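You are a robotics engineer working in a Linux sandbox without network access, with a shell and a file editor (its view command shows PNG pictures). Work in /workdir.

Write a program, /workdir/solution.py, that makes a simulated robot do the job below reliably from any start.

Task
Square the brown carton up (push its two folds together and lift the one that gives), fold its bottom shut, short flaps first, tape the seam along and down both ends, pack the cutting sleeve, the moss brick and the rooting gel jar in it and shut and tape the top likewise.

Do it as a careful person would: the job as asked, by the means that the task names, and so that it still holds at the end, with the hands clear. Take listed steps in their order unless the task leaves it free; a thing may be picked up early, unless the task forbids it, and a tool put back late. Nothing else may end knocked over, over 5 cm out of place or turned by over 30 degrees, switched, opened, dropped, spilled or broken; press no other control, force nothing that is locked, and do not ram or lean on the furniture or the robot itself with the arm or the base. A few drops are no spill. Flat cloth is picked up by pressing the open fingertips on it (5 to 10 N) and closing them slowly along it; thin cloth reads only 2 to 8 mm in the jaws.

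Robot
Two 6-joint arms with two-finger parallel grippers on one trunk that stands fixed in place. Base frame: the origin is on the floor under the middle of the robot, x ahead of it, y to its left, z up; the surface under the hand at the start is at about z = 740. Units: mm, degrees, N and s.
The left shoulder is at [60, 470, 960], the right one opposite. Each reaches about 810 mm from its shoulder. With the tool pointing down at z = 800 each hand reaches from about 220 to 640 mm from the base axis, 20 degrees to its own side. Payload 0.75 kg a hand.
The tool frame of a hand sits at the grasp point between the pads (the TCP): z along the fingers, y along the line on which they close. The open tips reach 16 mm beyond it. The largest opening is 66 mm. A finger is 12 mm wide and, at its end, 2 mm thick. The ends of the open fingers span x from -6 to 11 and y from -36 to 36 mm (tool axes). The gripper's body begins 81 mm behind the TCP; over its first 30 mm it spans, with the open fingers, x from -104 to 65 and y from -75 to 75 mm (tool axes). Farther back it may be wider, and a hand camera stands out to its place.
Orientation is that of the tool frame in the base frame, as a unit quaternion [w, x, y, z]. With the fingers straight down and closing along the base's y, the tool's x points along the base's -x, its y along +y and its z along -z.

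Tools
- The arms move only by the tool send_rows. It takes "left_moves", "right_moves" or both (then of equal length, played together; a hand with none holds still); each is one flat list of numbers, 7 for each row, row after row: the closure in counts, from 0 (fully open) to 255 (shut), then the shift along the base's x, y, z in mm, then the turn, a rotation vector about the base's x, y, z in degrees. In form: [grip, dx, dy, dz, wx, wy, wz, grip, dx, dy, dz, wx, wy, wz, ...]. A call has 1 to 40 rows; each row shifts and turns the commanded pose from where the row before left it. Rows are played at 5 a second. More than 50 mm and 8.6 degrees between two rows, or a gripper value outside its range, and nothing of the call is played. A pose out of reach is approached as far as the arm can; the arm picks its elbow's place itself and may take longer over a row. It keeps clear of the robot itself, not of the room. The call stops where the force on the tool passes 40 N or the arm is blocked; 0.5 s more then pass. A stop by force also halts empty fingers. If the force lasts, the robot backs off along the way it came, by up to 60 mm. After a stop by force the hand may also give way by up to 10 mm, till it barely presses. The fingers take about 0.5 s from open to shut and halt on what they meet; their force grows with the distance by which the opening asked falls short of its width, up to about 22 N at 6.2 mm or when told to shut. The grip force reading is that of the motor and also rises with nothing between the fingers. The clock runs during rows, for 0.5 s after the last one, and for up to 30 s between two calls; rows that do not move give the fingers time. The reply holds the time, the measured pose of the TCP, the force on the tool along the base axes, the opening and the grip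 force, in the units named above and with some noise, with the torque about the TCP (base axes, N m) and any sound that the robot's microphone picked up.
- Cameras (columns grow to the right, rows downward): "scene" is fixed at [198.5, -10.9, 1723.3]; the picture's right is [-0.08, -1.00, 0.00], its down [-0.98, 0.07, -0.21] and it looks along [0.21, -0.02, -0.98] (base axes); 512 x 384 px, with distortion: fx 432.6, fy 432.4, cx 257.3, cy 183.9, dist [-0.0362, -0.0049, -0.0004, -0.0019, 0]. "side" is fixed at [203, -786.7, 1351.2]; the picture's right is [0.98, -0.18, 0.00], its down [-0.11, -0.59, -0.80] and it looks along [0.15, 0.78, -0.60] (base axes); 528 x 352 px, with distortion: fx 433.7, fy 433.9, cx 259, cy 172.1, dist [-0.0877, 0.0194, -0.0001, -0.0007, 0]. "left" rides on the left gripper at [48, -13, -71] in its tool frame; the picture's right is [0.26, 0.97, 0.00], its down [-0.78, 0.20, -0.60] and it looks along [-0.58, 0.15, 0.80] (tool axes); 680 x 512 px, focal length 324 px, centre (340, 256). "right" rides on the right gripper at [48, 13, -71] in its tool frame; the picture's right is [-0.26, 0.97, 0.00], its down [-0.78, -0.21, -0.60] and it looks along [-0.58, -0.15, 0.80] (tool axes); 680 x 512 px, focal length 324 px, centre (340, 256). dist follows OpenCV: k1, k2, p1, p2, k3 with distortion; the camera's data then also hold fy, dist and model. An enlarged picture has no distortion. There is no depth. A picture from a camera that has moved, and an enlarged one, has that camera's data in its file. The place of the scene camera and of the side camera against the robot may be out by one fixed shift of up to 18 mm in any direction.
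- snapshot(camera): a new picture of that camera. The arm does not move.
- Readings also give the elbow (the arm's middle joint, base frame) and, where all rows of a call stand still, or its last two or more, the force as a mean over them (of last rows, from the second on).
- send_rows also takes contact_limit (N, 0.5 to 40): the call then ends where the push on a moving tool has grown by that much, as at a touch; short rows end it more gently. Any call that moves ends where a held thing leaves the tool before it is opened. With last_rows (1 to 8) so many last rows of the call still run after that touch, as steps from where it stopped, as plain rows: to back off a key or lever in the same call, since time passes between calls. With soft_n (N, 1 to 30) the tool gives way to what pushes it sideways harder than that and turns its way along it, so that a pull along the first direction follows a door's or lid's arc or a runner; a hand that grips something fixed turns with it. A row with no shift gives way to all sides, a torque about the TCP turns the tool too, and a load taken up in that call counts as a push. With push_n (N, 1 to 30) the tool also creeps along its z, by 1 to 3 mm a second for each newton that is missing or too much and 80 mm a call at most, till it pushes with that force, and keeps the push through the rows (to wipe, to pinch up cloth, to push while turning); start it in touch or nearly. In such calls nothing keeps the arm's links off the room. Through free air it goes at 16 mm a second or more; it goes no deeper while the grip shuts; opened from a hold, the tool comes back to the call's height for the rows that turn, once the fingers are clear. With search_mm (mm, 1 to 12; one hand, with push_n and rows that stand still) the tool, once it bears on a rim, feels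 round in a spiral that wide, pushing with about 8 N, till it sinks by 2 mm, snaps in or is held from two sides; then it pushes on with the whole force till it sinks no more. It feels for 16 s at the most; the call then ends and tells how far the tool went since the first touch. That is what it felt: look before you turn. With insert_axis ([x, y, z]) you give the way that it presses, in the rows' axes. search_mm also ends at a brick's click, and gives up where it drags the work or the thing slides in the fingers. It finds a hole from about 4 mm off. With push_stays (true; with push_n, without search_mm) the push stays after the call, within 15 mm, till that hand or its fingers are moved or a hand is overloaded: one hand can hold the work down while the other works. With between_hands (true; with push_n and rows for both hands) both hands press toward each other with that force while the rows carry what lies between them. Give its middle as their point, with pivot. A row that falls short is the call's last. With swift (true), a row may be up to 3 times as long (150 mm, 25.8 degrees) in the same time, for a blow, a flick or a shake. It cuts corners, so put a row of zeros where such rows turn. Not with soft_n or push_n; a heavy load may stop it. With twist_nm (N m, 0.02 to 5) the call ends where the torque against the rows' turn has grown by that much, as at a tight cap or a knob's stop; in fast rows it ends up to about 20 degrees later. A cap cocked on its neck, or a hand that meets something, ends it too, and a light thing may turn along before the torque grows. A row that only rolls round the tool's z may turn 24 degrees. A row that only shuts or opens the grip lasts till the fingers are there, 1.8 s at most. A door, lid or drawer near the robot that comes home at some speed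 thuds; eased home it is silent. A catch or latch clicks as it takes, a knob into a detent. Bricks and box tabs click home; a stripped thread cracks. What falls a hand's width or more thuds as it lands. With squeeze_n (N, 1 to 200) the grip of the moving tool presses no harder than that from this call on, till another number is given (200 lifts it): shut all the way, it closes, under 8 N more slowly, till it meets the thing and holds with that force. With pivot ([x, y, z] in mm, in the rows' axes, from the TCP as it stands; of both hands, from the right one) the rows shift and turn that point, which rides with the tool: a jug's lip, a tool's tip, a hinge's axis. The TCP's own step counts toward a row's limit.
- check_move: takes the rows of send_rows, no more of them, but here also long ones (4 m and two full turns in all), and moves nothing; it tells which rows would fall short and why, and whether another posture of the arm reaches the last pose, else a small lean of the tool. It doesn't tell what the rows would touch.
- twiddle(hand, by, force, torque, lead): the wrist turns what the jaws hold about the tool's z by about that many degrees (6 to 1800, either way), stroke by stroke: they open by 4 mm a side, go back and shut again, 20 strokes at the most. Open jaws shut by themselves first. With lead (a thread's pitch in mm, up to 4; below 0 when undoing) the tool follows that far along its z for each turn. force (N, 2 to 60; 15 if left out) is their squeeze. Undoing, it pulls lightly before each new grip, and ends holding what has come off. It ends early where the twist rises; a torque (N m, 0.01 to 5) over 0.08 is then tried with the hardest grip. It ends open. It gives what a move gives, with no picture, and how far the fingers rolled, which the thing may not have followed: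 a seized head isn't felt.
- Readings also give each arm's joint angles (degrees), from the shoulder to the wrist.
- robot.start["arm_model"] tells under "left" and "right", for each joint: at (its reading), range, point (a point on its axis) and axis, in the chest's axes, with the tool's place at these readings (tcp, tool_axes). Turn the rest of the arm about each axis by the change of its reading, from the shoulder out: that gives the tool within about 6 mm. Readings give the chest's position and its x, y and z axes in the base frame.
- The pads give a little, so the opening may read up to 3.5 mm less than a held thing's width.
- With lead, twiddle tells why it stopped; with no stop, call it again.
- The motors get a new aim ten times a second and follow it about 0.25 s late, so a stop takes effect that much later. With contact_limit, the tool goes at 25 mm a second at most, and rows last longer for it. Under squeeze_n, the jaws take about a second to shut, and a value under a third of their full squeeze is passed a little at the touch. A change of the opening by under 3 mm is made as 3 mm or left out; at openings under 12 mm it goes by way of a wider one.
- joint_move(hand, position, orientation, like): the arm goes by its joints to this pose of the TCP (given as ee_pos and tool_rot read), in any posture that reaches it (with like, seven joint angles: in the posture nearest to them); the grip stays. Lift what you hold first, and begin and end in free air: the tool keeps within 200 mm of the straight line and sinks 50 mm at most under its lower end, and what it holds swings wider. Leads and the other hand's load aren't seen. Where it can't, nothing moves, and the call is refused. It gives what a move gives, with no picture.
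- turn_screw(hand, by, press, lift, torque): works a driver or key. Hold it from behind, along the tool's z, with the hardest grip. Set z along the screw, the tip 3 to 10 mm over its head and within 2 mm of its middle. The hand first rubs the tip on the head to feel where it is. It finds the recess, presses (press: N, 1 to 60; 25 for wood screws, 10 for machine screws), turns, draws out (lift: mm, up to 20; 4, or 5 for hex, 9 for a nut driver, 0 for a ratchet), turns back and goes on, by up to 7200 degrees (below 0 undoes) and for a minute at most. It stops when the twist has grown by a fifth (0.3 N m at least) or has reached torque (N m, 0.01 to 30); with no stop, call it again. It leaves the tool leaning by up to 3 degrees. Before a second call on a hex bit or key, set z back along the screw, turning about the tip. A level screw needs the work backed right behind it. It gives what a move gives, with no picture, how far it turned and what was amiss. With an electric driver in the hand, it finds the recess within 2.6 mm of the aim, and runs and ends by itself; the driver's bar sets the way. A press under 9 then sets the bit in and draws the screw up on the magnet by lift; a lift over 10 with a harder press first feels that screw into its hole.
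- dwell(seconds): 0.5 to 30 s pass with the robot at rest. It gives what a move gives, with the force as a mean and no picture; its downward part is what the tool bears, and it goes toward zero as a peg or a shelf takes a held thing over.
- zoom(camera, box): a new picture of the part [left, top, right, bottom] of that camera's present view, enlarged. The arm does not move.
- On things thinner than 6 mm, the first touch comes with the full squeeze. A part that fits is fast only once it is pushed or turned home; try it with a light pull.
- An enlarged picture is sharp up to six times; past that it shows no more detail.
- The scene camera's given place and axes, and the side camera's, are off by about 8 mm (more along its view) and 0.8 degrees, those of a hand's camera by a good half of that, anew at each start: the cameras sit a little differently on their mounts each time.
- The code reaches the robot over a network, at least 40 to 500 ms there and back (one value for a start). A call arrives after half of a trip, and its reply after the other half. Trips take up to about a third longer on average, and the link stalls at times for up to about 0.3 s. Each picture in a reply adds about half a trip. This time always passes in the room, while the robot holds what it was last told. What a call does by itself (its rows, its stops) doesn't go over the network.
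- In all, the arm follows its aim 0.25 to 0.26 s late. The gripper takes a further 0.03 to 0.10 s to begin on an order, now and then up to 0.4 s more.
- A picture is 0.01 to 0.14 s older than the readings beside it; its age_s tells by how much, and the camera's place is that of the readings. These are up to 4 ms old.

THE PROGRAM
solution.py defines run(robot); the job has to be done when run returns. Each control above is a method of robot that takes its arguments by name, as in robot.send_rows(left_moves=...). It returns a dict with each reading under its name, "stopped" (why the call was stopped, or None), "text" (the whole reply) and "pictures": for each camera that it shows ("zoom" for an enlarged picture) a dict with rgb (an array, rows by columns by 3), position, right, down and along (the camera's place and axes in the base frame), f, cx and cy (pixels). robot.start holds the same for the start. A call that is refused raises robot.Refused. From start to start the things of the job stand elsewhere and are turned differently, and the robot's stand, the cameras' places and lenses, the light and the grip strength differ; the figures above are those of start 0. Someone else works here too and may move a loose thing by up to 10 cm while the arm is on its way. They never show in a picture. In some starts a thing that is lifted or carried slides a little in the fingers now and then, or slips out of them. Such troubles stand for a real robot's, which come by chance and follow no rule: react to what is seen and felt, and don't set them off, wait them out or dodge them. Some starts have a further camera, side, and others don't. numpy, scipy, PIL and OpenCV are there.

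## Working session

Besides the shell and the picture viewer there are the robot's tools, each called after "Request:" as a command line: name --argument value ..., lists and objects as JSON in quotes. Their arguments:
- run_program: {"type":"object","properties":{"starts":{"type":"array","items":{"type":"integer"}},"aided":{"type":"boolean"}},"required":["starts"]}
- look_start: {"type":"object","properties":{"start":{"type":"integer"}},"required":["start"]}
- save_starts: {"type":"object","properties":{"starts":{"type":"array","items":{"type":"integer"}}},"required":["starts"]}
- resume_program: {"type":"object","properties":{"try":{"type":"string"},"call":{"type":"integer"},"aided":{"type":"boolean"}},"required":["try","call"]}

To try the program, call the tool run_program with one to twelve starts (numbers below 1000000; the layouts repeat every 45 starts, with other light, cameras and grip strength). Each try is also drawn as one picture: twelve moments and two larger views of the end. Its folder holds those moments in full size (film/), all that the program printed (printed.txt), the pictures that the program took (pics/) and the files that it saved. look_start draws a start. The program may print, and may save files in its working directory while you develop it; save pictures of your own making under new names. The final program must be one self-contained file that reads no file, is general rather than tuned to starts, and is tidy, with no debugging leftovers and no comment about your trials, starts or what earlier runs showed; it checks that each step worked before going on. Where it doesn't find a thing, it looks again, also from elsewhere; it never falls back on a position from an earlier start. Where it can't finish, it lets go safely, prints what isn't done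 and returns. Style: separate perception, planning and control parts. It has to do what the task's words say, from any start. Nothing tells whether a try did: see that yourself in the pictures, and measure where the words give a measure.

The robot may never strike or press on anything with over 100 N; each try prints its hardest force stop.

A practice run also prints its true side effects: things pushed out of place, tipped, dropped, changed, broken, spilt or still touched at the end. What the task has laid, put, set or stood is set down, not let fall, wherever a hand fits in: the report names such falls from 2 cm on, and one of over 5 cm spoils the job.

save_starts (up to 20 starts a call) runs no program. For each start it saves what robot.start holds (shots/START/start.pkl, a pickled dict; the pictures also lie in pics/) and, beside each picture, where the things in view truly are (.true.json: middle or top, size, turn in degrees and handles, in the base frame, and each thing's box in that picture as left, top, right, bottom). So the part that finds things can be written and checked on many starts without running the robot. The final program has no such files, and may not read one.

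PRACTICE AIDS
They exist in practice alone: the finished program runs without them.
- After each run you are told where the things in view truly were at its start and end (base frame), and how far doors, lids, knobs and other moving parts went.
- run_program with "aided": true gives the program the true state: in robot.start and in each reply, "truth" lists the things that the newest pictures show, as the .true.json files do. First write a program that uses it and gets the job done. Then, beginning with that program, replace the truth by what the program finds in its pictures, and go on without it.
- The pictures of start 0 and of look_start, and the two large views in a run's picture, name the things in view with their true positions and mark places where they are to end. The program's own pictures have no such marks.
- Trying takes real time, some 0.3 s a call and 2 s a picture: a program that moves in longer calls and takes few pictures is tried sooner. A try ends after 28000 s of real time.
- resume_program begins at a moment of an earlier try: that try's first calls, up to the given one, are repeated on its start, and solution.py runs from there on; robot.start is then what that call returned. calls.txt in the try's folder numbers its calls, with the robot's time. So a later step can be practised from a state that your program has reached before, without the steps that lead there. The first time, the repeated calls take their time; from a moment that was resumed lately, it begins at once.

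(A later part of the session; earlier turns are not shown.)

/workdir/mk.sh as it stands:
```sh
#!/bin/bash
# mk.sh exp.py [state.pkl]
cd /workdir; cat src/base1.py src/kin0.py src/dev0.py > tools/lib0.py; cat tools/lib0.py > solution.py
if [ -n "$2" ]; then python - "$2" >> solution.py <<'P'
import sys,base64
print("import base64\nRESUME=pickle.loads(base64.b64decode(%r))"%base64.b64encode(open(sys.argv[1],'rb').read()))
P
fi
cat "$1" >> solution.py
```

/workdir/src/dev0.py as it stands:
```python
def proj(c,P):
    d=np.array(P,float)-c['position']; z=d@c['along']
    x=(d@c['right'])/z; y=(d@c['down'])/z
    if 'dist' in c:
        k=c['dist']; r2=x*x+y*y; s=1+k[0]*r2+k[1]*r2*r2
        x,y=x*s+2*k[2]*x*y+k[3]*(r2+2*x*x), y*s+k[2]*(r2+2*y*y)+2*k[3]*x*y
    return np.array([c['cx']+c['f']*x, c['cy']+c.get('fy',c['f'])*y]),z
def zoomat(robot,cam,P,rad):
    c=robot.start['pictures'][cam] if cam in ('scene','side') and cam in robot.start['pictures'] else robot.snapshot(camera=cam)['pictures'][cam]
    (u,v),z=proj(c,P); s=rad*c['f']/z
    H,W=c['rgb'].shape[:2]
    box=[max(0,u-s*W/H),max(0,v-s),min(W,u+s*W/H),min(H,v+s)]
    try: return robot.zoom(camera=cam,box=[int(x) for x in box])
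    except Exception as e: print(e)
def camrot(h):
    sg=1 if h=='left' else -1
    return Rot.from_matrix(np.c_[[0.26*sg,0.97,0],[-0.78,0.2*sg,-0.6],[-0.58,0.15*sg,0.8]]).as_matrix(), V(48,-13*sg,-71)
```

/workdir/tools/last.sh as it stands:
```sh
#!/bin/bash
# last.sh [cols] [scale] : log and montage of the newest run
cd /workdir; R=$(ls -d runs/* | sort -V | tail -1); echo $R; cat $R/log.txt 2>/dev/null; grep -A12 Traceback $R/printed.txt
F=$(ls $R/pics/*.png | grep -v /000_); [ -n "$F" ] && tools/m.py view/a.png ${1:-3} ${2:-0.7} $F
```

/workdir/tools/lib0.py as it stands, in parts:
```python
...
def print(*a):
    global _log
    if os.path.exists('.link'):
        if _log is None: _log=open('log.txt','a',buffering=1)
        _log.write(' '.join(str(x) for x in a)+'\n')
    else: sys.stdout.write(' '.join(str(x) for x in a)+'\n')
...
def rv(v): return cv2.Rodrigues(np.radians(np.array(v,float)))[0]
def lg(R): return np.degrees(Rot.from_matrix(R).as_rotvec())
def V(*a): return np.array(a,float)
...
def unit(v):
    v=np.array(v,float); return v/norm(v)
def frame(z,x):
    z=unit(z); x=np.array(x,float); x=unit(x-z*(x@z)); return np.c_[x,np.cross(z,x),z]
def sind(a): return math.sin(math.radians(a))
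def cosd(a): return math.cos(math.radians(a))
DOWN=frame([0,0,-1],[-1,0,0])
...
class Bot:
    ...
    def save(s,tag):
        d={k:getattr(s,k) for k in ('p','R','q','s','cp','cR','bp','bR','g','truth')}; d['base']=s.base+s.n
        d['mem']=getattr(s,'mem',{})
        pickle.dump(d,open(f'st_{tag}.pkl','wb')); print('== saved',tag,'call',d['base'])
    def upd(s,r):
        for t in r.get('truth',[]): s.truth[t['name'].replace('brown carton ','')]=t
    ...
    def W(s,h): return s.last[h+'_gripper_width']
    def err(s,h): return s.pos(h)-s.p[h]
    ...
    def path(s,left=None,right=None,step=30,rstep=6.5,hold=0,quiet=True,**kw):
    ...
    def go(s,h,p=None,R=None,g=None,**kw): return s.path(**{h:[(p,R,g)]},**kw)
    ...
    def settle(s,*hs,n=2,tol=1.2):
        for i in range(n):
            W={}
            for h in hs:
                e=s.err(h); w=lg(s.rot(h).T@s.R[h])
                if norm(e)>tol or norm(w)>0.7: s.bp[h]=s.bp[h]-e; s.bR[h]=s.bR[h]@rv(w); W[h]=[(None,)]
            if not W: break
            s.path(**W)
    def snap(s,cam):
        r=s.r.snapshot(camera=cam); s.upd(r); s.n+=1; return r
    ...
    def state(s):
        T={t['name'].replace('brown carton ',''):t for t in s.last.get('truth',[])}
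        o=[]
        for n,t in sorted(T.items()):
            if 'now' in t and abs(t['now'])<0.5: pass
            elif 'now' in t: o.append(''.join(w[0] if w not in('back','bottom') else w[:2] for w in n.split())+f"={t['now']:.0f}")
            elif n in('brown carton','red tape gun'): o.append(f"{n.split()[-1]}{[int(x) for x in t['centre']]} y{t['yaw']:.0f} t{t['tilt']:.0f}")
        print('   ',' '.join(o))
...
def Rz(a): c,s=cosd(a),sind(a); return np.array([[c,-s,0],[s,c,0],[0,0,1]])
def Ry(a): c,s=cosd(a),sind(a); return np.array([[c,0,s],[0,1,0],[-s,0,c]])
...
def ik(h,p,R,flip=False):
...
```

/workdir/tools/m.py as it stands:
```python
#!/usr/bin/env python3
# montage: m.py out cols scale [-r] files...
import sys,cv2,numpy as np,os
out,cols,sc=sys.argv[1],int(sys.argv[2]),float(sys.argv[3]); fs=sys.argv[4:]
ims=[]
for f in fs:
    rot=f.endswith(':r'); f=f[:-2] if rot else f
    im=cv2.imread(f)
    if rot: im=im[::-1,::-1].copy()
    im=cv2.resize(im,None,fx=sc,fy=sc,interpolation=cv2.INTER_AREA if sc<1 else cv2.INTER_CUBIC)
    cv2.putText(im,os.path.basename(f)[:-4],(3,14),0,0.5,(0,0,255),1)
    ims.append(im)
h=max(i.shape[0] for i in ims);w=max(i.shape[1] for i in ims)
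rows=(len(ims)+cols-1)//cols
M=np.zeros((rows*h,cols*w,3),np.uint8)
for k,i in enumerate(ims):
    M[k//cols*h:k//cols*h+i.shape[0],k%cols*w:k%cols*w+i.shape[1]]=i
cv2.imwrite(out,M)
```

View /workdir/view/a.png

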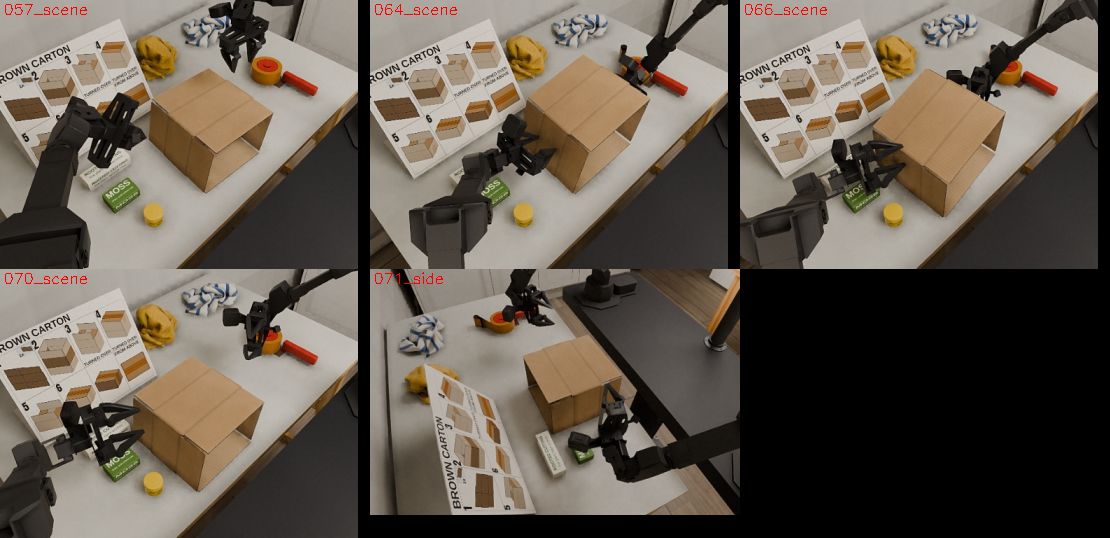

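```bash
cd /workdir
cat > exp/e12.py <<'E'
def T(b,n,k='centre'): return np.array(b.truth[n][k])
SG={'left':1,'right':-1}
def run(robot):
    b=Bot(robot); b.snap('scene'); b.state()
    c=T(b,'back wall'); ax=unit(T(b,'back top flap')-T(b,'back bottom flap')); F0=frame([0,0,1],ax)
    def pose(F,M,back=0):
        R=F@frame([1,0,0],[0,-1,0]); return (M+F@V(-50+10-16-back,0,0),R)
    p,R=pose(F0,c,95); print(ik('right',p,R),ik('right',p,R@Rz(180)))
    b.path(right=[(p+[0,-60,170],Ry(-45)@DOWN,0),(p+[0,0,70],R),(p,R)],left=[([350,200,1020],DOWN,0)],quiet=False); b.settle('right')
    b.go('right',*pose(F0,c),step=15); b.settle('right')
    b.go('right',g=255,hold=3,quiet=False); b.state(); b.snap('scene')
    F1=Ry(90); M1=V(370+76,-100,740+127); w=lg(F1@F0.T); W=[]
    for t in np.linspace(0,1,11):
        F=rv(w*t)@F0; M=c+(M1-c)*t
        low=min((M+F@V(x,0,z))[2] for z in (-154,0) for x in (-127,127)); M[2]+=max(0,765-low)
        W.append(pose(F,M))
    b.path(right=W,step=20,quiet=False); b.state(); b.snap('scene'); b.settle('right')
    b.go('right',*pose(F1,M1+[0,0,-2]),step=6,quiet=False); b.state()
    b.go('right',g=0,hold=3)
    b.go('right',b.p['right']+[-10,-10,105],Ry(-15)@b.R['right']); b.go('right',[370,-260,1060],DOWN); b.snap('scene'); b.state()
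    b.save('stand'); b.snap('side')
    for n in b.truth:
        if 'flap' in n: print(n,b.truth[n].get('centre'),b.truth[n].get('pivot'))
    hinge={h:T(b,h+' bottom flap','pivot') for h in H}
    def tipw(h,s,z,g=0):
        R=Ry(-15)@DOWN; sg=SG[h]
        return (hinge[h]+V(20,-sg*s,z)-R@V(0,-sg*33*(1-g/255),16),R,g)
    b.path(**{h:[tipw(h,-35,110),tipw(h,-25,55)] for h in H},quiet=False); b.settle(*H)
    for s,z in ((0,55),(25,48),(42,22),(42,0),(40,-15),(35,-25),(33,-33)):
        b.path(**{h:[tipw(h,s,z)] for h in H},step=8); print(s,z,b.err('left'),b.err('right')); b.state()
    b.snap('scene'); b.snap('side')
    b.path(**{h:[tipw(h,40,0),tipw(h,45,60),tipw(h,-20,130)] for h in H},step=12); b.state()
    b.snap('scene'); b.save('short')
E
./mk.sh exp/e12.py runs/024_start43/st_sq.pkl
```

```text
(no output)
```

Request:
resume_program --try "024_start43" --call 40 --aided true

```text
start 43: the program ran to its end; ended at 136 s after 30 calls; force stops 0; side effects: none; picture: runs/027_start43/film.png
truly, at the start (base frame, mm): brown carton middle [430.0, -145.0, 742.0], turned -90.0 degrees; cutting sleeve middle [560.0, 120.0, 759.0], turned -90.0 degrees; brown carton inside top [385.0, -145.0, 818.0], turned -90.0 degrees; moss brick middle [460.0, 120.0, 756.0], turned -90.0 degrees; rooting gel jar middle [360.0, 120.0, 760.0], turned -90.0 degrees; brown carton front bottom flap middle [341.0, -145.0, 742.0], turned to 0.0 degrees (shut 90.0, open 0.0); brown carton left bottom flap middle [345.0, -110.0, 748.0], turned to 0.0 degrees (shut 90.0, open 0.0); brown carton back bottom flap middle [341.0, -295.0, 751.0], turned to 0.0 degrees (shut 90.0, open 0.0); brown carton left wall middle [430.0, -110.0, 748.0], turned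 to 2.0 degrees (shut 90.0, open 0.0); brown carton back wall middle [430.0, -295.0, 751.0], turned to 178.0 degrees (shut 90.0, open 0.0); brown carton front top flap middle [519.0, -145.0, 742.0], turned to 0.0 degrees (shut 90.0, open 0.0); brown carton left top flap middle [515.0, -110.0, 748.0], turned to 0.0 degrees (shut 90.0, open 0.0); brown carton back top flap middle [519.0, -295.0, 751.0], turned to 0.0 degrees (shut 90.0, open 0.0); red tape gun middle [470.0, -560.0, 769.0], turned 0.0 degrees
truly, at the end (base frame, mm): brown carton middle [299.0, -83.0, 866.0], turned -96.0 degrees; cutting sleeve middle [560.0, 120.0, 759.0], turned -90.0 degrees; brown carton inside top [375.0, -91.0, 911.0], turned -96.0 degrees; moss brick middle [465.0, 140.0, 756.0], turned -91.0 degrees; rooting gel jar middle [360.0, 120.0, 760.0], turned -90.0 degrees; brown carton left bottom flap middle [382.0, -16.0, 932.0], turned to 61.1 degrees (shut 90.0, open 0.0); brown carton right bottom flap middle [368.0, -170.0, 926.0], turned to 70.5 degrees (shut 90.0, open 0.0); brown carton back bottom flap middle [452.0, -106.0, 955.0], turned to -1.5 degrees (shut 90.0, open 0.0); brown carton right wall middle [363.0, -206.0, 866.0], turned to 87.4 degrees (shut 90.0, open 0.0); brown carton left wall middle [387.0, 17.0, 866.0], turned to 87.4 degrees (shut 90.0, open 0.0); brown carton front bottom flap middle [298.0, -83.0, 955.0], turned to -0.9 degrees (shut 90.0, open 0.0); brown carton back wall middle [451.0, -106.0, 866.0], turned to 92.6 degrees (shut 90.0, open 0.0); brown carton right top flap middle [362.0, -206.0, 782.0], turned to -0.0 degrees (shut 90.0, open 0.0); brown carton left top flap middle [387.0, 17.0, 782.0], turned to 0.1 degrees (shut 90.0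, open 0.0); brown carton back top flap middle [451.0, -106.0, 778.0], turned to -0.6 degrees (shut 90.0, open 0.0); brown carton front top flap middle [300.0, -83.0, 778.0], turned to 1.4 degrees (shut 90.0, open 0.0)
truly, parts that move: brown carton front bottom flap turns from 90 (shut) to 0 (open) degrees: 0 at the start, -0.9 to 0 on the way, -0.9 at the end; brown carton left bottom flap turns from 90 (shut) to 0 (open) degrees: 0 at the start, 0 to 116.8 on the way, 61.1 at the end; brown carton back bottom flap turns from 90 (shut) to 0 (open) degrees: 0 at the start, -1.5 to 0.6 on the way, -1.5 at the end; brown carton left wall turns from 90 (shut) to 0 (open) degrees: 2 at the start, 2 to 87.4 on the way, 87.4 at the end; brown carton back wall turns from 90 (shut) to 0 (open) degrees: 178 at the start, 92.6 to 178 on the way, 92.6 at the end; brown carton front top flap turns from 90 (shut) to 0 (open) degrees: 0 at the start, 0 to 2.1 on the way, 1.4 at the end; brown carton left top flap turns from 90 (shut) to 0 (open) degrees: 0 at the start, 0 to 0.1 on the way, 0.1 at the end; brown carton back top flap turns from 90 (shut) to 0 (open) degrees: 0 at the start, -1.3 to 0.4 on the way, -0.6 at the end
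```

```bash
cd /workdir && tools/last.sh 4 0.7
```

```text
runs/027_start43
    baw=99 carton[438, -145, 742] y-94 t0 ftf=1 lw=81 rw=81
[ 85.5  34.5 123.9 -90.3  89.9  68.5] [  85.5   34.5  123.9  -90.3   89.9 -111.5]
[42] l want [ 350.  200. 1020.] err [-1.4  0.6 -0.6] rot [ 0.1 -0.2  0.2] F [ 1.9 -1.7 -3. ] w 66.0
[42] r want [ 285.4 -156.   894. ] err [ 1.4 -1.3  2.5] rot [ 0.1 -0.1 -0. ] F [-0.9 -5.   4. ] w 66.0
[46] r want [ 380.1 -162.9  894. ] err [ 0.4 -0.1 -1.6] rot [-0.3  0.4 -0.1] F [-2.4 -5.1  3.1] w 2.9
    baw=98 carton[439, -141, 745] y-94 t2 ftf=1 lw=82 rw=82
[48] r want [ 446. -100.  948.] err [ 0.2 -1.2  0.4] rot [ 0.1 -0.1  0.4] F [-11.1  -9.7  -3.8] w 2.7
    baw=98 carton[296, -80, 894] y-92 t90 ftf=1 lw=82 rw=82
[51] r want [ 446. -100.  921.] err [1.1 0.8 1.7] rot [ 0.2  0.  -0.4] F [1.7 1.6 7. ] w 2.7
    baw=98 carton[297, -76, 869] y-93 t90 ftf=1 lw=82 rw=82
    babof=1 baw=98 carton[297, -76, 866] y-92 t90 ftf=1 lw=82 rw=82
== saved stand call 55
front bottom flap [297.0, -76.0, 955.0] [297.0, -76.0, 917.0]
left bottom flap [377.0, 21.0, 951.0] [377.0, 21.0, 913.0]
back bottom flap [447.0, -105.0, 955.0] [448.0, -105.0, 917.0]
front top flap [297.0, -76.0, 778.0] [297.0, -76.0, 816.0]
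left top flap [377.0, 21.0, 782.0] [377.0, 21.0, 820.0]
back top flap [448.0, -105.0, 778.0] [448.0, -105.0, 816.0]
right top flap [367.0, -202.0, 782.0] [367.0, -202.0, 820.0]
right bottom flap [367.0, -202.0, 951.0] [367.0, -202.0, 913.0]
[57] l want [392.9  79.  983.5] err [-1.2  0.5 -1.9] rot [ 0.  -0.1 -0.1] F [ 1.7 -1.8  4.4] w 66.0
[57] r want [ 382.9 -260.   983.5] err [-0.5  1.2  0.6] rot [ 0.3 -0.1  0. ] F [0.2 0.1 3.2] w 66.0
0 55 [2.7 1.9 1.4] [ 0.8 -3.9 -0.4]
    babof=1 baw=97 carton[298, -78, 866] y-93 t90 ftf=1 lbof=8 lw=83 rbof=8 rw=83
25 48 [5.8 4.6 2.9] [ 2.9 -7.4  1.3]
    babof=1 baw=94 carton[300, -80, 866] y-95 t90 ftf=0 lbof=26 lw=86 rbof=25 rw=86
42 22 [2.2 0.  9.3] [ 3.8 -3.5  5.2]
    babof=-1 baw=93 carton[300, -80, 866] y-95 t90 fbof=-1 ftf=1 lbof=57 lw=87 rbof=62 rw=87
42 0 [ 1.3 -2.9 10.7] [2.7 2.2 8. ]
    babof=-2 batf=-1 baw=93 carton[299, -81, 866] y-96 t90 fbof=-1 ftf=1 lbof=80 lw=87 rbof=86 rw=87
40 -15 [ 0.  -4.5 10.3] [1.4 2.6 5.9]
    babof=-2 batf=-1 baw=93 carton[298, -81, 866] y-96 t90 fbof=-1 ftf=2 lbof=98 lw=87 rbof=108 rw=87
35 -25 [-0.3 -5.3 11.3] [0.9 3.2 5.2]
    babof=-2 batf=-1 baw=93 carton[298, -80, 866] y-96 t90 fbof=-1 ftf=2 lbof=110 lw=87 rbof=123 rw=87
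33 -33 [ 0.6 -5.3 14.5] [2.2 2.5 5.3]
    babof=-2 batf=-1 baw=93 carton[299, -80, 866] y-96 t90 fbof=-1 ftf=2 lbof=117 lw=87 rbof=134 rw=87
    babof=-2 batf=-1 baw=93 carton[299, -83, 866] y-96 t90 fbof=-1 ftf=1 lbof=61 lw=87 rbof=70 rw=87
== saved short call 70
```

View /workdir/view/a.png

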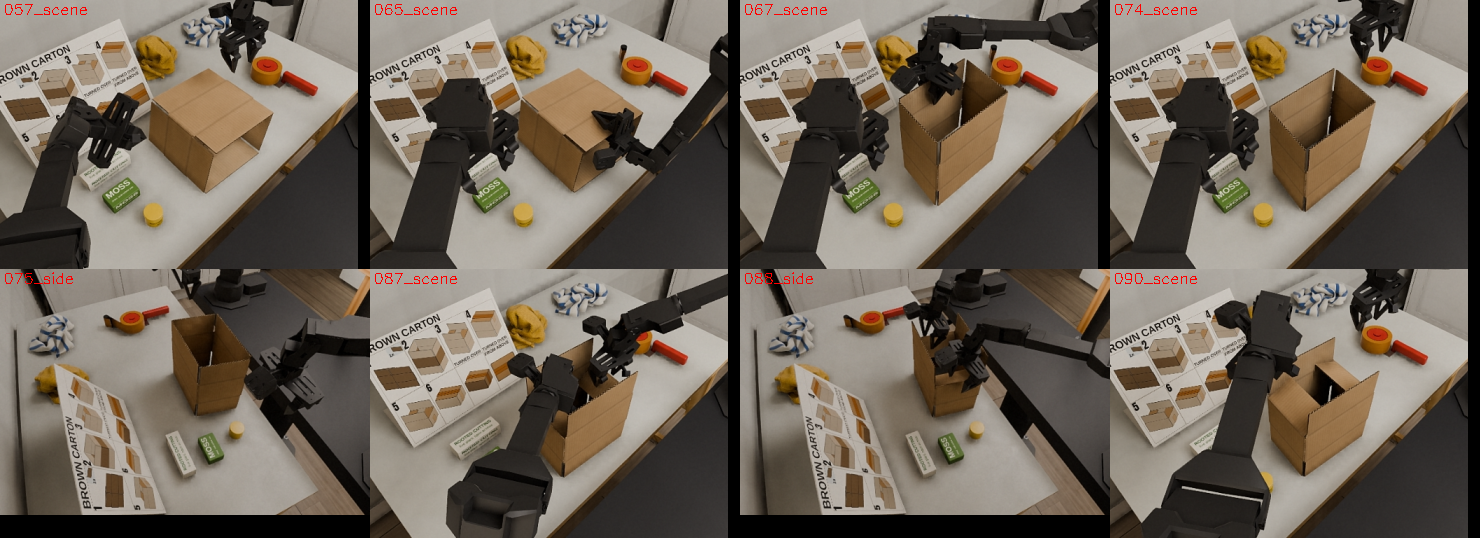

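```bash
cd /workdir
cat > exp/e13.py <<'E'
def T(b,n,k='centre'): return np.array(b.truth[n][k])
SG={'left':1,'right':-1}
def run(robot):
    b=Bot(robot); b.snap('scene'); b.state()
    hn,hf=T(b,'front bottom flap','pivot'),T(b,'back bottom flap','pivot')
    M=(hn+hf)/2; K=Rz(b.truth['brown carton']['yaw']+90)
    def tipw(h,s,z,y=12):
        sg=SG[h]; R=K@Ry(-12*sg)@frame([0,-sg*sind(48),-cosd(48)],[0,0,-1])
        return (M+K@V(-sg*(75-s),sg*y,z)-R@V(0,0,16),R,255)
    b.path(**{h:[tipw(h,-30,130,100),tipw(h,-25,100),tipw(h,-22,50)] for h in H},quiet=False); b.settle(*H)
    for a in (0,15,30,45,60,75,85,92,100):
        b.path(**{h:[tipw(h,52*sind(a)-4*cosd(a),52*cosd(a)+4*sind(a))] for h in H},step=8); print(a,b.err('left'),b.err('right')); b.state()
        if a==45: b.snap('scene'); b.snap('side')
    b.snap('scene'); b.snap('side'); b.snap('left')
    b.save('long')
E
./mk.sh exp/e13.py runs/027_start43/st_short.pkl
```

```text
(no output)
```

Request:
resume_program --try "027_start43" --call 70 --aided true

```text
start 43: the program ran to its end; ended at 157 s after 17 calls; force stops 5, the hardest at 40 N; side effects: swap carton front bottom is still touched; swap carton back bottom is still touched; picture: runs/028_start43/film.png
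truly, at the start (base frame, mm): brown carton middle [430.0, -145.0, 742.0], turned -90.0 degrees; cutting sleeve middle [560.0, 120.0, 759.0], turned -90.0 degrees; brown carton inside top [385.0, -145.0, 818.0], turned -90.0 degrees; moss brick middle [460.0, 120.0, 756.0], turned -90.0 degrees; rooting gel jar middle [360.0, 120.0, 760.0], turned -90.0 degrees; brown carton front bottom flap middle [341.0, -145.0, 742.0], turned to 0.0 degrees (shut 90.0, open 0.0); brown carton left bottom flap middle [345.0, -110.0, 748.0], turned to 0.0 degrees (shut 90.0, open 0.0); brown carton back bottom flap middle [341.0, -295.0, 751.0], turned to 0.0 degrees (shut 90.0, open 0.0); brown carton left wall middle [430.0, -110.0, 748.0], turned to 2.0 degrees (shut 90.0, open 0.0); brown carton back wall middle [430.0, -295.0, 751.0], turned to 178.0 degrees (shut 90.0, open 0.0); brown carton front top flap middle [519.0, -145.0, 742.0], turned to 0.0 degrees (shut 90.0, open 0.0); brown carton left top flap middle [515.0, -110.0, 748.0], turned to 0.0 degrees (shut 90.0, open 0.0); brown carton back top flap middle [519.0, -295.0, 751.0], turned to 0.0 degrees (shut 90.0, open 0.0); red tape gun middle [470.0, -560.0, 769.0], turned 0.0 degrees
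truly, at the end (base frame, mm): brown carton middle [313.0, -86.0, 866.0], turned -117.0 degrees; cutting sleeve middle [560.0, 120.0, 759.0], turned -90.0 degrees; brown carton inside top [381.0, -120.0, 911.0], turned -117.0 degrees; moss brick middle [465.0, 140.0, 756.0], turned -91.0 degrees; rooting gel jar middle [360.0, 120.0, 760.0], turned -90.0 degrees; brown carton back bottom flap middle [448.0, -153.0, 955.0], turned to 4.7 degrees (shut 90.0, open 0.0); brown carton front bottom flap middle [317.0, -87.0, 955.0], turned to 6.2 degrees (shut 90.0, open 0.0); brown carton back wall middle [450.0, -154.0, 866.0], turned to 89.7 degrees (shut 90.0, open 0.0); brown carton left bottom flap middle [417.0, -50.0, 931.0], turned to 61.8 degrees (shut 90.0, open 0.0); brown carton right bottom flap middle [347.0, -187.0, 926.0], turned to 70.5 degrees (shut 90.0, open 0.0); brown carton left wall middle [432.0, -20.0, 866.0], turned to 90.3 degrees (shut 90.0, open 0.0); brown carton right wall middle [331.0, -220.0, 866.0], turned to 90.3 degrees (shut 90.0, open 0.0); brown carton back top flap middle [449.0, -153.0, 778.0], turned to 1.9 degrees (shut 90.0, open 0.0); brown carton front top flap middle [312.0, -85.0, 778.0], turned to -1.8 degrees (shut 90.0, open 0.0); brown carton right top flap middle [331.0, -220.0, 782.0], turned to -0.0 degrees (shut 90.0, open 0.0); brown carton left top flap middle [432.0, -20.0, 782.0], turned to 0.1 degrees (shut 90.0, open 0.0)
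truly, parts that move: brown carton front bottom flap turns from 90 (shut) to 0 (open) degrees: 0 at the start, -0.9 to 6.8 on the way, 6.2 at the end; brown carton left bottom flap turns from 90 (shut) to 0 (open) degrees: 0 at the start, 0 to 116.8 on the way, 61.8 at the end; brown carton back bottom flap turns from 90 (shut) to 0 (open) degrees: 0 at the start, -1.5 to 4.8 on the way, 4.7 at the end; brown carton left wall turns from 90 (shut) to 0 (open) degrees: 2 at the start, 2 to 91.1 on the way, 90.3 at the end; brown carton back wall turns from 90 (shut) to 0 (open) degrees: 178 at the start, 88.9 to 178 on the way, 89.7 at the end; brown carton front top flap turns from 90 (shut) to 0 (open) degrees: 0 at the start, -1.8 to 2.1 on the way, -1.8 at the end; brown carton left top flap turns from 90 (shut) to 0 (open) degrees: 0 at the start, 0 to 0.1 on the way, 0.1 at the end; brown carton back top flap turns from 90 (shut) to 0 (open) degrees: 0 at the start, -1.3 to 2.4 on the way, 1.9 at the end
```

```bash
cd /workdir && tools/last.sh 3 0.8
```

```text
runs/028_start43
    babof=-2 batf=-1 baw=93 carton[299, -83, 866] y-96 t90 fbof=-1 ftf=1 lbof=61 lw=87 rbof=70 rw=87
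[72] l want [278.8 -60.4 977.5] err [ 2.1 -1.3  5.1] rot [-0.4 -0.3 -0.3] F [ 0.  -1.   4.1] w 0.0
[72] r want [ 471.2 -128.6  977.5] err [ 0.5 -0.7  2.6] rot [-0.3 -0.3 -0.3] F [2.  1.1 3.7] w 0.0
0 [-2.6  0.9 -3.3] [ 2.6 -2.  -3.3]
    babof=3 batf=-0 baw=89 carton[300, -75, 866] y-106 t90 fbof=4 ftf=1 lbof=61 lw=91 rbof=70 rw=91
15 [-8.8 -0.3 -2.4] [ 11.6 -11.   -2.4]
    babof=5 batf=-0 baw=90 carton[302, -73, 866] y-110 t90 fbof=6 ftf=1 lbof=61 lw=90 rbof=71 rw=90
30 [-20.1  -2.7   1.9] [ 22.9 -20.5   2.5]
    babof=5 baw=90 carton[304, -76, 867] y-112 t90 fbof=7 ftf=1 lbof=61 lw=90 rbof=71 rw=90
45 [-28.3  -7.    7.8] [ 35.1 -30.8  10.4]
    babof=5 baw=90 carton[307, -79, 866] y-115 t90 fbof=7 ftf=1 lbof=61 lw=90 rbof=71 rw=90
[80] l want [343.5 -67.2 956.9] err [-35.9  -7.2  18. ] rot [-0.1 -0.3 -4.3] F [-0.4  2.4  2.1] w 0.0
[80] r want [ 406.5 -121.8  956.9] err [ 45.5 -35.7  21.1] rot [ 0.5 -4.5 -5.2] F [-4.2 -3.6 -2.2] w 0.0
STOPPED stopped in row 2 (left hand): the force on the tool passed its limit at 40 N (the readings are from after the stop); the commanded pose is now the measured one
60 [0. 0. 0.] [0. 0. 0.]
    babof=4 batf=1 baw=90 carton[309, -81, 867] y-116 t90 fbof=6 lbof=62 lw=90 rbof=71 rw=90
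[81] l want [349.6 -67.8 944.8] err [-40.   -8.   29.8] rot [-0.7 -0.6 -5. ] F [1.1 1.7 2.6] w 0.0
[81] r want [ 400.4 -121.2  944.8] err [ 54.9 -38.9  32.4] rot [ 1.9 -4.5 -7.5] F [-0.9 -2.7 -0.1] w 0.0
STOPPED stopped in row 9 (left hand): the force on the tool passed its limit at 40 N (the readings are from after the stop); the commanded pose is now the measured one
75 [0. 0. 0.] [0. 0. 0.]
    babof=4 batf=2 baw=90 carton[311, -82, 867] y-116 t90 fbof=6 ftf=-1 lbof=62 lw=90 rbof=71 rw=90
[82] l want [351.9 -68.  936. ] err [-42.8  -9.   38.3] rot [-1.1 -0.4 -5.5] F [ 0.6 -0.6  2.7] w 0.0
[82] r want [ 398.1 -121.   936. ] err [ 59.3 -41.5  40. ] rot [ 2.7 -5.6 -8.2] F [-1.5 -2.6 -1.8] w 0.0
STOPPED stopped in row 9 (right hand): the force on the tool passed its limit at 40 N (the readings are from after the stop); the commanded pose is now the measured one
85 [0. 0. 0.] [0. 0. 0.]
    babof=3 batf=1 baw=90 carton[311, -84, 866] y-116 t90 fbof=6 ftf=-1 lbof=62 lw=90 rbof=70 rw=90
[83] l want [352.5 -68.1 929.7] err [-42.3  -9.5  44.5] rot [-1.7 -0.6 -5.6] F [-1.2  1.8  3.1] w 0.0
[83] r want [ 397.5 -120.9  929.7] err [ 59.1 -41.7  44.7] rot [ 3.4 -5.7 -8.5] F [-2.2 -2.8 -0.3] w 0.0
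STOPPED stopped in row 9 (right hand): the force on the tool passed its limit at 40 N (the readings are from after the stop); the commanded pose is now the measured one
92 [0. 0. 0.] [0. 0. 0.]
    babof=5 batf=2 baw=90 carton[312, -85, 867] y-117 t90 fbof=6 ftf=-1 lbof=62 lw=90 rbof=70 rw=90
[84] l want [352.3 -68.1 922.4] err [-41.2 -10.7  51.9] rot [-2.5 -0.8 -5.7] F [-1.5  1.9  1.3] w 0.0
[84] r want [ 397.7 -120.9  922.4] err [ 59.6 -43.1  51. ] rot [ 3.5 -6.3 -8.4] F [-1.9 -2.7 -0.1] w 0.0
STOPPED stopped in row 10 (right hand): the force on the tool passed its limit at 40 N (the readings are from after the stop); the commanded pose is now the measured one
100 [0. 0. 0.] [0. 0. 0.]
    babof=5 batf=2 baw=90 carton[313, -86, 866] y-117 t90 fbof=6 ftf=-2 lbof=62 lw=90 rbof=70 rw=90
== saved long call 87
```

View /workdir/view/a.png

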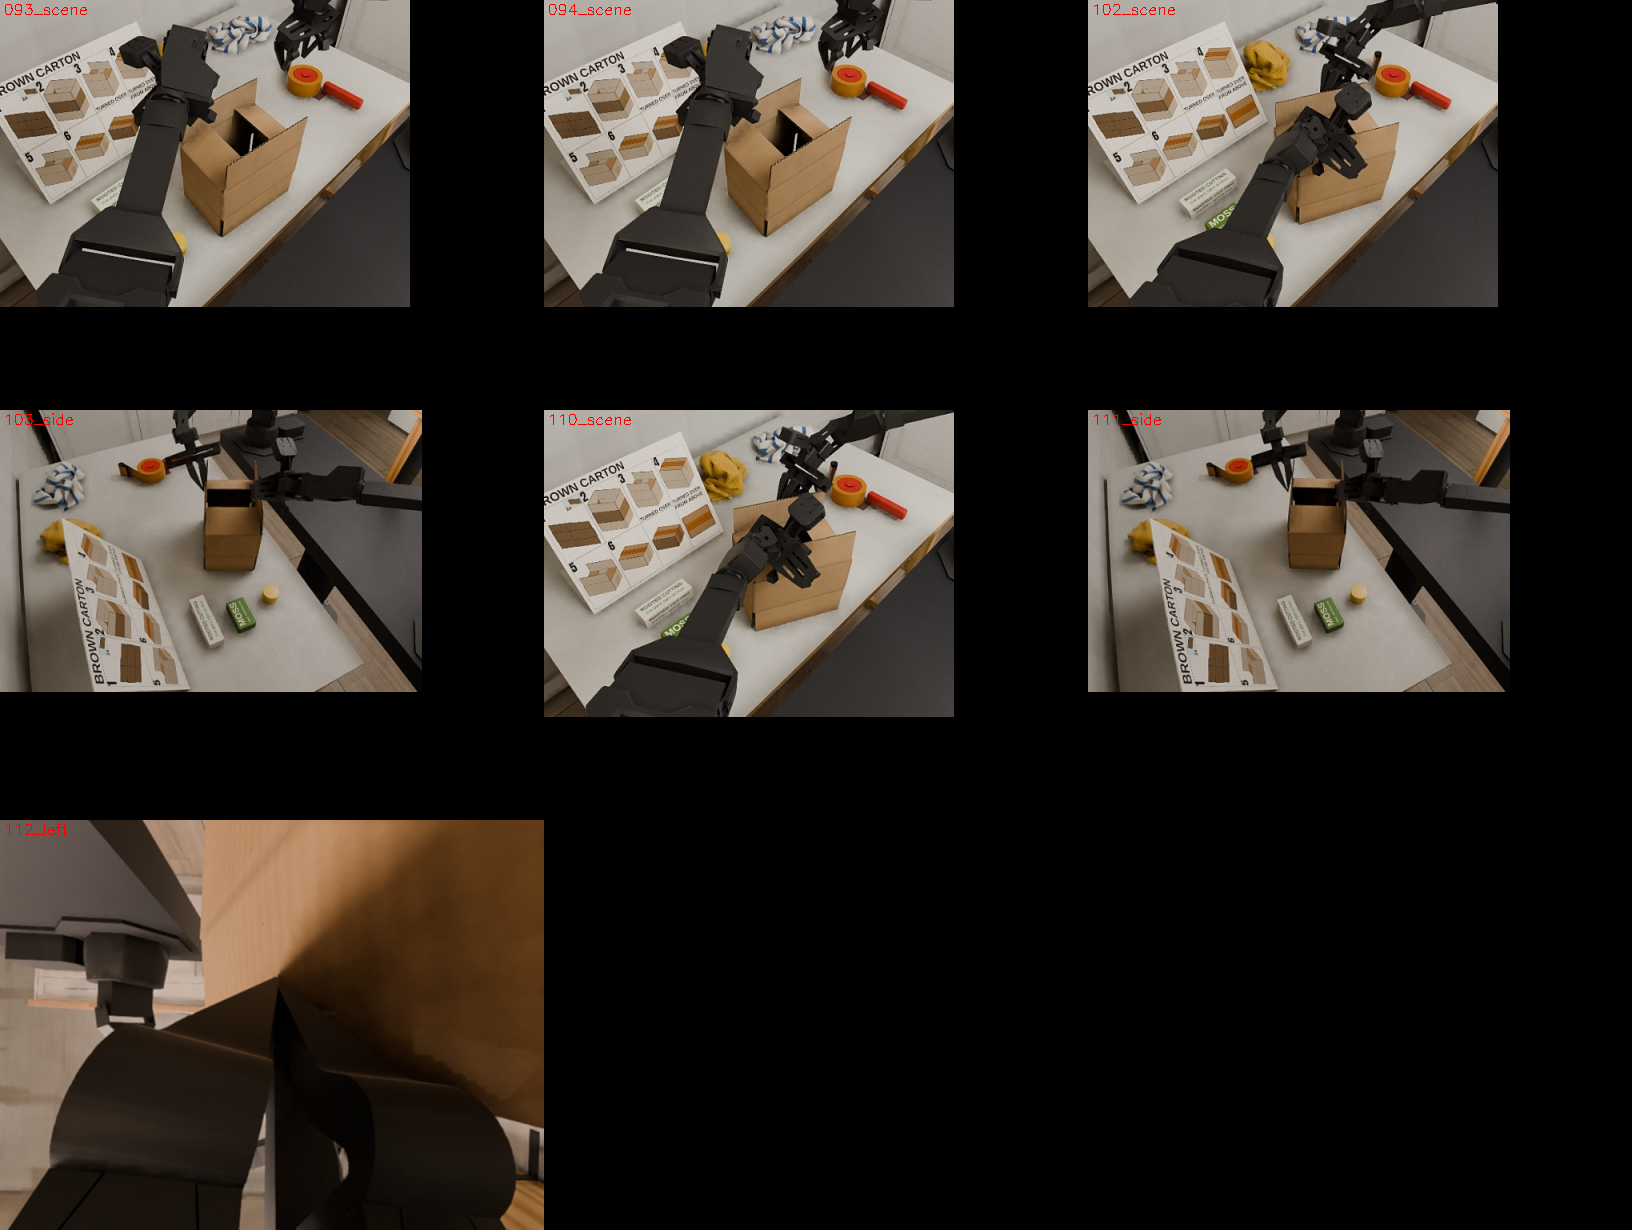

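```bash
cd /workdir
cat > exp/e14.py <<'E'
def T(b,n,k='centre'): return np.array(b.truth[n][k])
SG={'left':1,'right':-1}
def run(robot):
    b=Bot(robot); b.snap('scene'); b.state()
    hinge={h:T(b,h+' bottom flap','pivot') for h in H}; K=Rz(b.truth['brown carton']['yaw']+90)
    def tipw(h,s,z,g=0):
        R=K@Ry(-15)@DOWN; sg=SG[h]
        return (hinge[h]+K@V(20,-sg*s,z)-R@V(0,-sg*33*(1-g/255),16),R,g)
    def ang(): return [b.truth[h+' bottom flap']['now'] for h in H]
    def down(): b.path(**{h:[tipw(h,40,60),tipw(h,40,0),tipw(h,35,-25),tipw(h,30,-35)] for h in H},step=12); print('down',ang(),b.err('left'),b.err('right'))
    def up(): b.path(**{h:[tipw(h,40,-20),tipw(h,40,0),tipw(h,45,60)] for h in H},step=12); print('rest',ang())
    down(); up(); down(); up(); down()
    b.last=robot.dwell(seconds=25); b.n+=1; b.upd(b.last); print('held',ang()); up()
    down()
    for s in (25,20,15,10,5):
        b.path(**{h:[tipw(h,s,-32)] for h in H},step=4); print(s,ang(),b.err('left'),b.err('right'))
    b.state()
    up()
    b.path(**{h:[tipw(h,-20,130)] for h in H}); b.save('short')
E
./mk.sh exp/e14.py runs/027_start43/st_short.pkl
```

```text
(no output)
```

Request:
resume_program --try "027_start43" --call 70 --aided true

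```text
start 43: the program ran to its end; ended at 191 s after 16 calls; force stops 0; side effects: none; picture: runs/029_start43/film.png
truly, at the start (base frame, mm): brown carton middle [430.0, -145.0, 742.0], turned -90.0 degrees; cutting sleeve middle [560.0, 120.0, 759.0], turned -90.0 degrees; brown carton inside top [385.0, -145.0, 818.0], turned -90.0 degrees; moss brick middle [460.0, 120.0, 756.0], turned -90.0 degrees; rooting gel jar middle [360.0, 120.0, 760.0], turned -90.0 degrees; brown carton front bottom flap middle [341.0, -145.0, 742.0], turned to 0.0 degrees (shut 90.0, open 0.0); brown carton left bottom flap middle [345.0, -110.0, 748.0], turned to 0.0 degrees (shut 90.0, open 0.0); brown carton back bottom flap middle [341.0, -295.0, 751.0], turned to 0.0 degrees (shut 90.0, open 0.0); brown carton left wall middle [430.0, -110.0, 748.0], turned to 2.0 degrees (shut 90.0, open 0.0); brown carton back wall middle [430.0, -295.0, 751.0], turned to 178.0 degrees (shut 90.0, open 0.0); brown carton front top flap middle [519.0, -145.0, 742.0], turned to 0.0 degrees (shut 90.0, open 0.0); brown carton left top flap middle [515.0, -110.0, 748.0], turned to 0.0 degrees (shut 90.0, open 0.0); brown carton back top flap middle [519.0, -295.0, 751.0], turned to 0.0 degrees (shut 90.0, open 0.0); red tape gun middle [470.0, -560.0, 769.0], turned 0.0 degrees
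truly, at the end (base frame, mm): brown carton middle [293.0, -86.0, 866.0], turned -99.0 degrees; cutting sleeve middle [560.0, 120.0, 759.0], turned -90.0 degrees; brown carton inside top [369.0, -99.0, 911.0], turned -99.0 degrees; moss brick middle [465.0, 140.0, 756.0], turned -91.0 degrees; rooting gel jar middle [360.0, 120.0, 760.0], turned -90.0 degrees; brown carton right bottom flap middle [358.0, -175.0, 907.0], turned to 99.0 degrees (shut 90.0, open 0.0); brown carton left bottom flap middle [379.0, -29.0, 917.0], turned to 84.9 degrees (shut 90.0, open 0.0); brown carton back bottom flap middle [445.0, -118.0, 955.0], turned to -1.4 degrees (shut 90.0, open 0.0); brown carton right wall middle [350.0, -212.0, 866.0], turned to 87.4 degrees (shut 90.0, open 0.0); brown carton left wall middle [387.0, 8.0, 866.0], turned to 87.4 degrees (shut 90.0, open 0.0); brown carton front bottom flap middle [293.0, -86.0, 955.0], turned to -0.9 degrees (shut 90.0, open 0.0); brown carton back wall middle [444.0, -117.0, 866.0], turned to 92.6 degrees (shut 90.0, open 0.0); brown carton right top flap middle [350.0, -212.0, 782.0], turned to -0.0 degrees (shut 90.0, open 0.0); brown carton left top flap middle [387.0, 8.0, 782.0], turned to 0.1 degrees (shut 90.0, open 0.0); brown carton back top flap middle [443.0, -117.0, 778.0], turned to 0.8 degrees (shut 90.0, open 0.0); brown carton front top flap middle [294.0, -86.0, 778.0], turned to 0.7 degrees (shut 90.0, open 0.0)
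truly, parts that move: brown carton front bottom flap turns from 90 (shut) to 0 (open) degrees: 0 at the start, -0.9 to 0 on the way, -0.9 at the end; brown carton left bottom flap turns from 90 (shut) to 0 (open) degrees: 0 at the start, 0 to 146.8 on the way, 84.9 at the end; brown carton back bottom flap turns from 90 (shut) to 0 (open) degrees: 0 at the start, -1.5 to 0 on the way, -1.4 at the end; brown carton left wall turns from 90 (shut) to 0 (open) degrees: 2 at the start, 2 to 87.4 on the way, 87.4 at the end; brown carton back wall turns from 90 (shut) to 0 (open) degrees: 178 at the start, 92.6 to 178 on the way, 92.6 at the end; brown carton front top flap turns from 90 (shut) to 0 (open) degrees: 0 at the start, 0 to 1.4 on the way, 0.7 at the end; brown carton left top flap turns from 90 (shut) to 0 (open) degrees: 0 at the start, 0 to 0.1 on the way, 0.1 at the end; brown carton back top flap turns from 90 (shut) to 0 (open) degrees: 0 at the start, -0.6 to 0.8 on the way, 0.8 at the end
```

```bash
cd /workdir && tools/last.sh 3 0.5
```

```text
runs/029_start43
    babof=-2 batf=-1 baw=93 carton[299, -83, 866] y-96 t90 fbof=-1 ftf=1 lbof=61 lw=87 rbof=70 rw=87
down [125.0, 139.9] [ 0.9 -4.1 11.1] [1.2 3.1 4.8]
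rest [65.2, 74.5]
down [125.7, 138.4] [ 2.1 -3.5 12.9] [1.6 1.7 4.7]
rest [67.7, 76.6]
down [128.0, 136.7] [ 1.8 -3.4 14.1] [1.3 1.2 3.6]
held [126.7, 143.0]
rest [77.4, 86.6]
down [129.5, 137.9] [ 2.4 -3.1 13.2] [1.9 0.8 2.8]
25 [134.3, 143.2] [ 0.1 -5.3  8. ] [ 1.1  1.6 -0.8]
20 [136.2, 151.3] [-1.8 -6.5  7. ] [ 0.1  2.6 -1.2]
15 [136.8, 165.6] [-2.3 -6.3  7.3] [-0.4  1.8 -0.9]
10 [143.2, 172.0] [-2.6 -6.7  4.9] [-0.8  2.9 -0.8]
5 [146.8, 172.0] [-4.4 -9.7  6.7] [-1.   5.9 -0.5]
    babof=-1 baw=95 carton[292, -77, 871] y-97 t90 fbof=-1 ftf=1 lbof=147 lw=85 rbof=172 rw=85
rest [84.9, 99.0]
== saved short call 86
```

```bash
cd /workdir
cat > exp/e13.py <<'E'
def T(b,n,k='centre'): return np.array(b.truth[n][k])
SG={'left':1,'right':-1}
def run(robot):
    b=Bot(robot); b.snap('scene'); b.state()
    hn,hf=T(b,'front bottom flap','pivot'),T(b,'back bottom flap','pivot')
    M=(hn+hf)/2; K=Rz(b.truth['brown carton']['yaw']+90)
    def tipw(h,s,z,y=0):
        sg=SG[h]; R=K@Ry(-20*sg)@frame([0,-sg*sind(50),-cosd(50)],[0,0,-1])
        return (M+K@V(-sg*(75-s),sg*y,z)-R@V(0,0,16),R,255)
    def arc(h,a):
        r=60-12*sind(max(a,0)); return tipw(h,r*sind(a)-4*cosd(a),r*cosd(a)+4*sind(a),-6+22*sind(max(0,a))**2)
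    def ang(): return [b.truth[h+' bottom flap']['now'] for h in ('front','back','left','right')]
    b.path(**{h:[tipw(h,-30,130,100),tipw(h,-25,100),arc(h,-18)] for h in H},quiet=False); b.settle(*H)
    for a in (0,15,30,45,60,75,85,92,100):
        b.path(**{h:[arc(h,a)] for h in H},step=8); print(a,b.err('left'),b.err('right'),ang(),b.truth['brown carton']['yaw'])
        if np.abs(b.err('left')).max()>22: return
    b.snap('scene'); b.state()
    b.save('long')
    for k in (0,1,1,2,4):
        for i in range(k): b.last=robot.dwell(seconds=30); b.n+=1; b.upd(b.last)
        print('held',ang())
        b.path(**{h:[arc(h,a) for a in (80,60,40,30)] for h in H},step=12); print(k,'rest',ang())
        b.path(**{h:[arc(h,a) for a in (40,60,80,100)] for h in H},step=12)
    b.save('long2')
E
./mk.sh exp/e13.py runs/029_start43/st_short.pkl
```

```text
(no output)
```

Request:
resume_program --try "029_start43" --call 86 --aided true

```text
start 43: the program ran to its end; ended at 471 s after 31 calls; force stops 0; side effects: swap carton front bottom is still touched; swap carton back bottom is still touched; picture: runs/030_start43/film.png
truly, at the start (base frame, mm): brown carton middle [430.0, -145.0, 742.0], turned -90.0 degrees; cutting sleeve middle [560.0, 120.0, 759.0], turned -90.0 degrees; brown carton inside top [385.0, -145.0, 818.0], turned -90.0 degrees; moss brick middle [460.0, 120.0, 756.0], turned -90.0 degrees; rooting gel jar middle [360.0, 120.0, 760.0], turned -90.0 degrees; brown carton front bottom flap middle [341.0, -145.0, 742.0], turned to 0.0 degrees (shut 90.0, open 0.0); brown carton left bottom flap middle [345.0, -110.0, 748.0], turned to 0.0 degrees (shut 90.0, open 0.0); brown carton back bottom flap middle [341.0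, -295.0, 751.0], turned to 0.0 degrees (shut 90.0, open 0.0); brown carton left wall middle [430.0, -110.0, 748.0], turned to 2.0 degrees (shut 90.0, open 0.0); brown carton back wall middle [430.0, -295.0, 751.0], turned to 178.0 degrees (shut 90.0, open 0.0); brown carton front top flap middle [519.0, -145.0, 742.0], turned to 0.0 degrees (shut 90.0, open 0.0); brown carton left top flap middle [515.0, -110.0, 748.0], turned to 0.0 degrees (shut 90.0, open 0.0); brown carton back top flap middle [519.0, -295.0, 751.0], turned to 0.0 degrees (shut 90.0, open 0.0); red tape gun middle [470.0, -560.0, 769.0], turned 0.0 degrees
truly, at the end (base frame, mm): brown carton middle [259.0, 24.0, 866.0], turned -140.0 degrees; cutting sleeve middle [560.0, 120.0, 759.0], turned -90.0 degrees; brown carton inside top [309.0, -35.0, 911.0], turned -140.0 degrees; moss brick middle [465.0, 140.0, 756.0], turned -91.0 degrees; rooting gel jar middle [360.0, 120.0, 760.0], turned -90.0 degrees; brown carton back bottom flap middle [350.0, -83.0, 953.0], turned to 20.2 degrees (shut 90.0, open 0.0); brown carton back wall middle [359.0, -93.0, 866.0], turned to 89.9 degrees (shut 90.0, open 0.0); brown carton left bottom flap middle [365.0, 13.0, 914.0], turned to 89.1 degrees (shut 90.0, open 0.0); brown carton front bottom flap middle [283.0, -5.0, 923.0], turned to 80.9 degrees (shut 90.0, open 0.0); brown carton right bottom flap middle [252.0, -83.0, 908.0], turned to 98.5 degrees (shut 90.0, open 0.0); brown carton left wall middle [394.0, 38.0, 866.0], turned to 90.1 degrees (shut 90.0, open 0.0); brown carton right wall middle [224.0, -107.0, 867.0], turned to 90.1 degrees (shut 90.0, open 0.0); brown carton back top flap middle [359.0, -93.0, 778.0], turned to 0.8 degrees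 (shut 90.0, open 0.0); brown carton left top flap middle [394.0, 38.0, 782.0], turned to 0.1 degrees (shut 90.0, open 0.0); brown carton right top flap middle [224.0, -107.0, 782.0], turned to 0.0 degrees (shut 90.0, open 0.0); brown carton front top flap middle [260.0, 23.0, 778.0], turned to 1.5 degrees (shut 90.0, open 0.0)
truly, parts that move: brown carton front bottom flap turns from 90 (shut) to 0 (open) degrees: 0 at the start, -0.9 to 86.5 on the way, 80.9 at the end; brown carton left bottom flap turns from 90 (shut) to 0 (open) degrees: 0 at the start, 0 to 146.8 on the way, 89.1 at the end; brown carton back bottom flap turns from 90 (shut) to 0 (open) degrees: 0 at the start, -1.5 to 47.3 on the way, 20.2 at the end; brown carton left wall turns from 90 (shut) to 0 (open) degrees: 2 at the start, 2 to 92.2 on the way, 90.1 at the end; brown carton back wall turns from 90 (shut) to 0 (open) degrees: 178 at the start, 87.8 to 178 on the way, 89.9 at the end; brown carton front top flap turns from 90 (shut) to 0 (open) degrees: 0 at the start, 0 to 3.5 on the way, 1.5 at the end; brown carton left top flap turns from 90 (shut) to 0 (open) degrees: 0 at the start, 0 to 0.1 on the way, 0.1 at the end; brown carton back top flap turns from 90 (shut) to 0 (open) degrees: 0 at the start, -2.2 to 2.9 on the way, 0.8 at the end
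```

```bash
cd /workdir && tools/last.sh 3 0.8
```

```text
runs/030_start43
    babof=-1 batf=1 baw=93 carton[293, -86, 866] y-99 t90 fbof=-1 ftf=1 lbof=85 lw=87 rbof=99 rw=87
[88] l want [269.9 -79.5 982.5] err [ 1.7 -0.1  3.6] rot [ 0.  -0.4  0.1] F [ 0.9 -0.8  3.3] w 0.0
[88] r want [ 467.1 -123.5  982.5] err [ 0.6 -1.5  1.5] rot [-0.3 -0.5 -0. ] F [1.  0.6 3.1] w 0.0
0 [-2.3  0.1 -3.8] [ 2.6 -3.3 -4. ] [4.9, 4.5, 84.9, 98.9] -107.0
15 [-10.8  -2.8  -0.8] [ 7.8 -5.2 -0.9] [12.2, 11.3, 84.8, 98.9] -106.0
30 [-17.   -6.8   4.2] [10.4 -5.   4.3] [21.7, 20.9, 85.0, 98.9] -106.0
45 [-12.7  -6.6   5.6] [ 9.3 -3.6  7.4] [40.1, 35.2, 86.6, 98.9] -107.0
60 [-5.8 -3.8  7. ] [ 8.4 -3.   8.5] [57.9, 47.3, 87.9, 98.9] -107.0
75 [-1.5 -2.1  5.8] [ 5.3 -1.9  7.9] [72.9, 26.4, 88.6, 98.8] -113.0
85 [-0.7 -2.5  5.8] [ 4.1 -1.7  1.7] [76.8, 22.3, 88.8, 98.8] -115.0
92 [-0.4 -2.3  6.2] [ 3.6 -1.2  3.7] [80.8, 21.4, 89.0, 98.8] -116.0
100 [ 0.7 -1.7  5.6] [ 4.  -0.6 10.3] [86.4, 21.4, 89.4, 98.8] -116.0
    babof=21 batf=-2 baw=89 carton[253, -55, 866] y-116 t90 fbof=86 ftf=3 lbof=89 lw=91 rbof=99 rw=91
== saved long call 99
held [86.5, 21.4, 89.4, 98.8]
0 rest [44.4, 21.4, 86.3, 98.7]
held [77.5, 21.9, 89.0, 98.7]
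1 rest [43.9, 21.4, 86.7, 98.7]
held [77.3, 22.6, 89.0, 98.6]
1 rest [43.9, 21.4, 87.0, 98.6]
held [77.7, 23.0, 89.1, 98.6]
2 rest [43.9, 21.3, 86.5, 98.6]
held [79.1, 22.3, 89.1, 98.5]
4 rest [43.9, 21.2, 85.8, 98.5]
== saved long2 call 117
```

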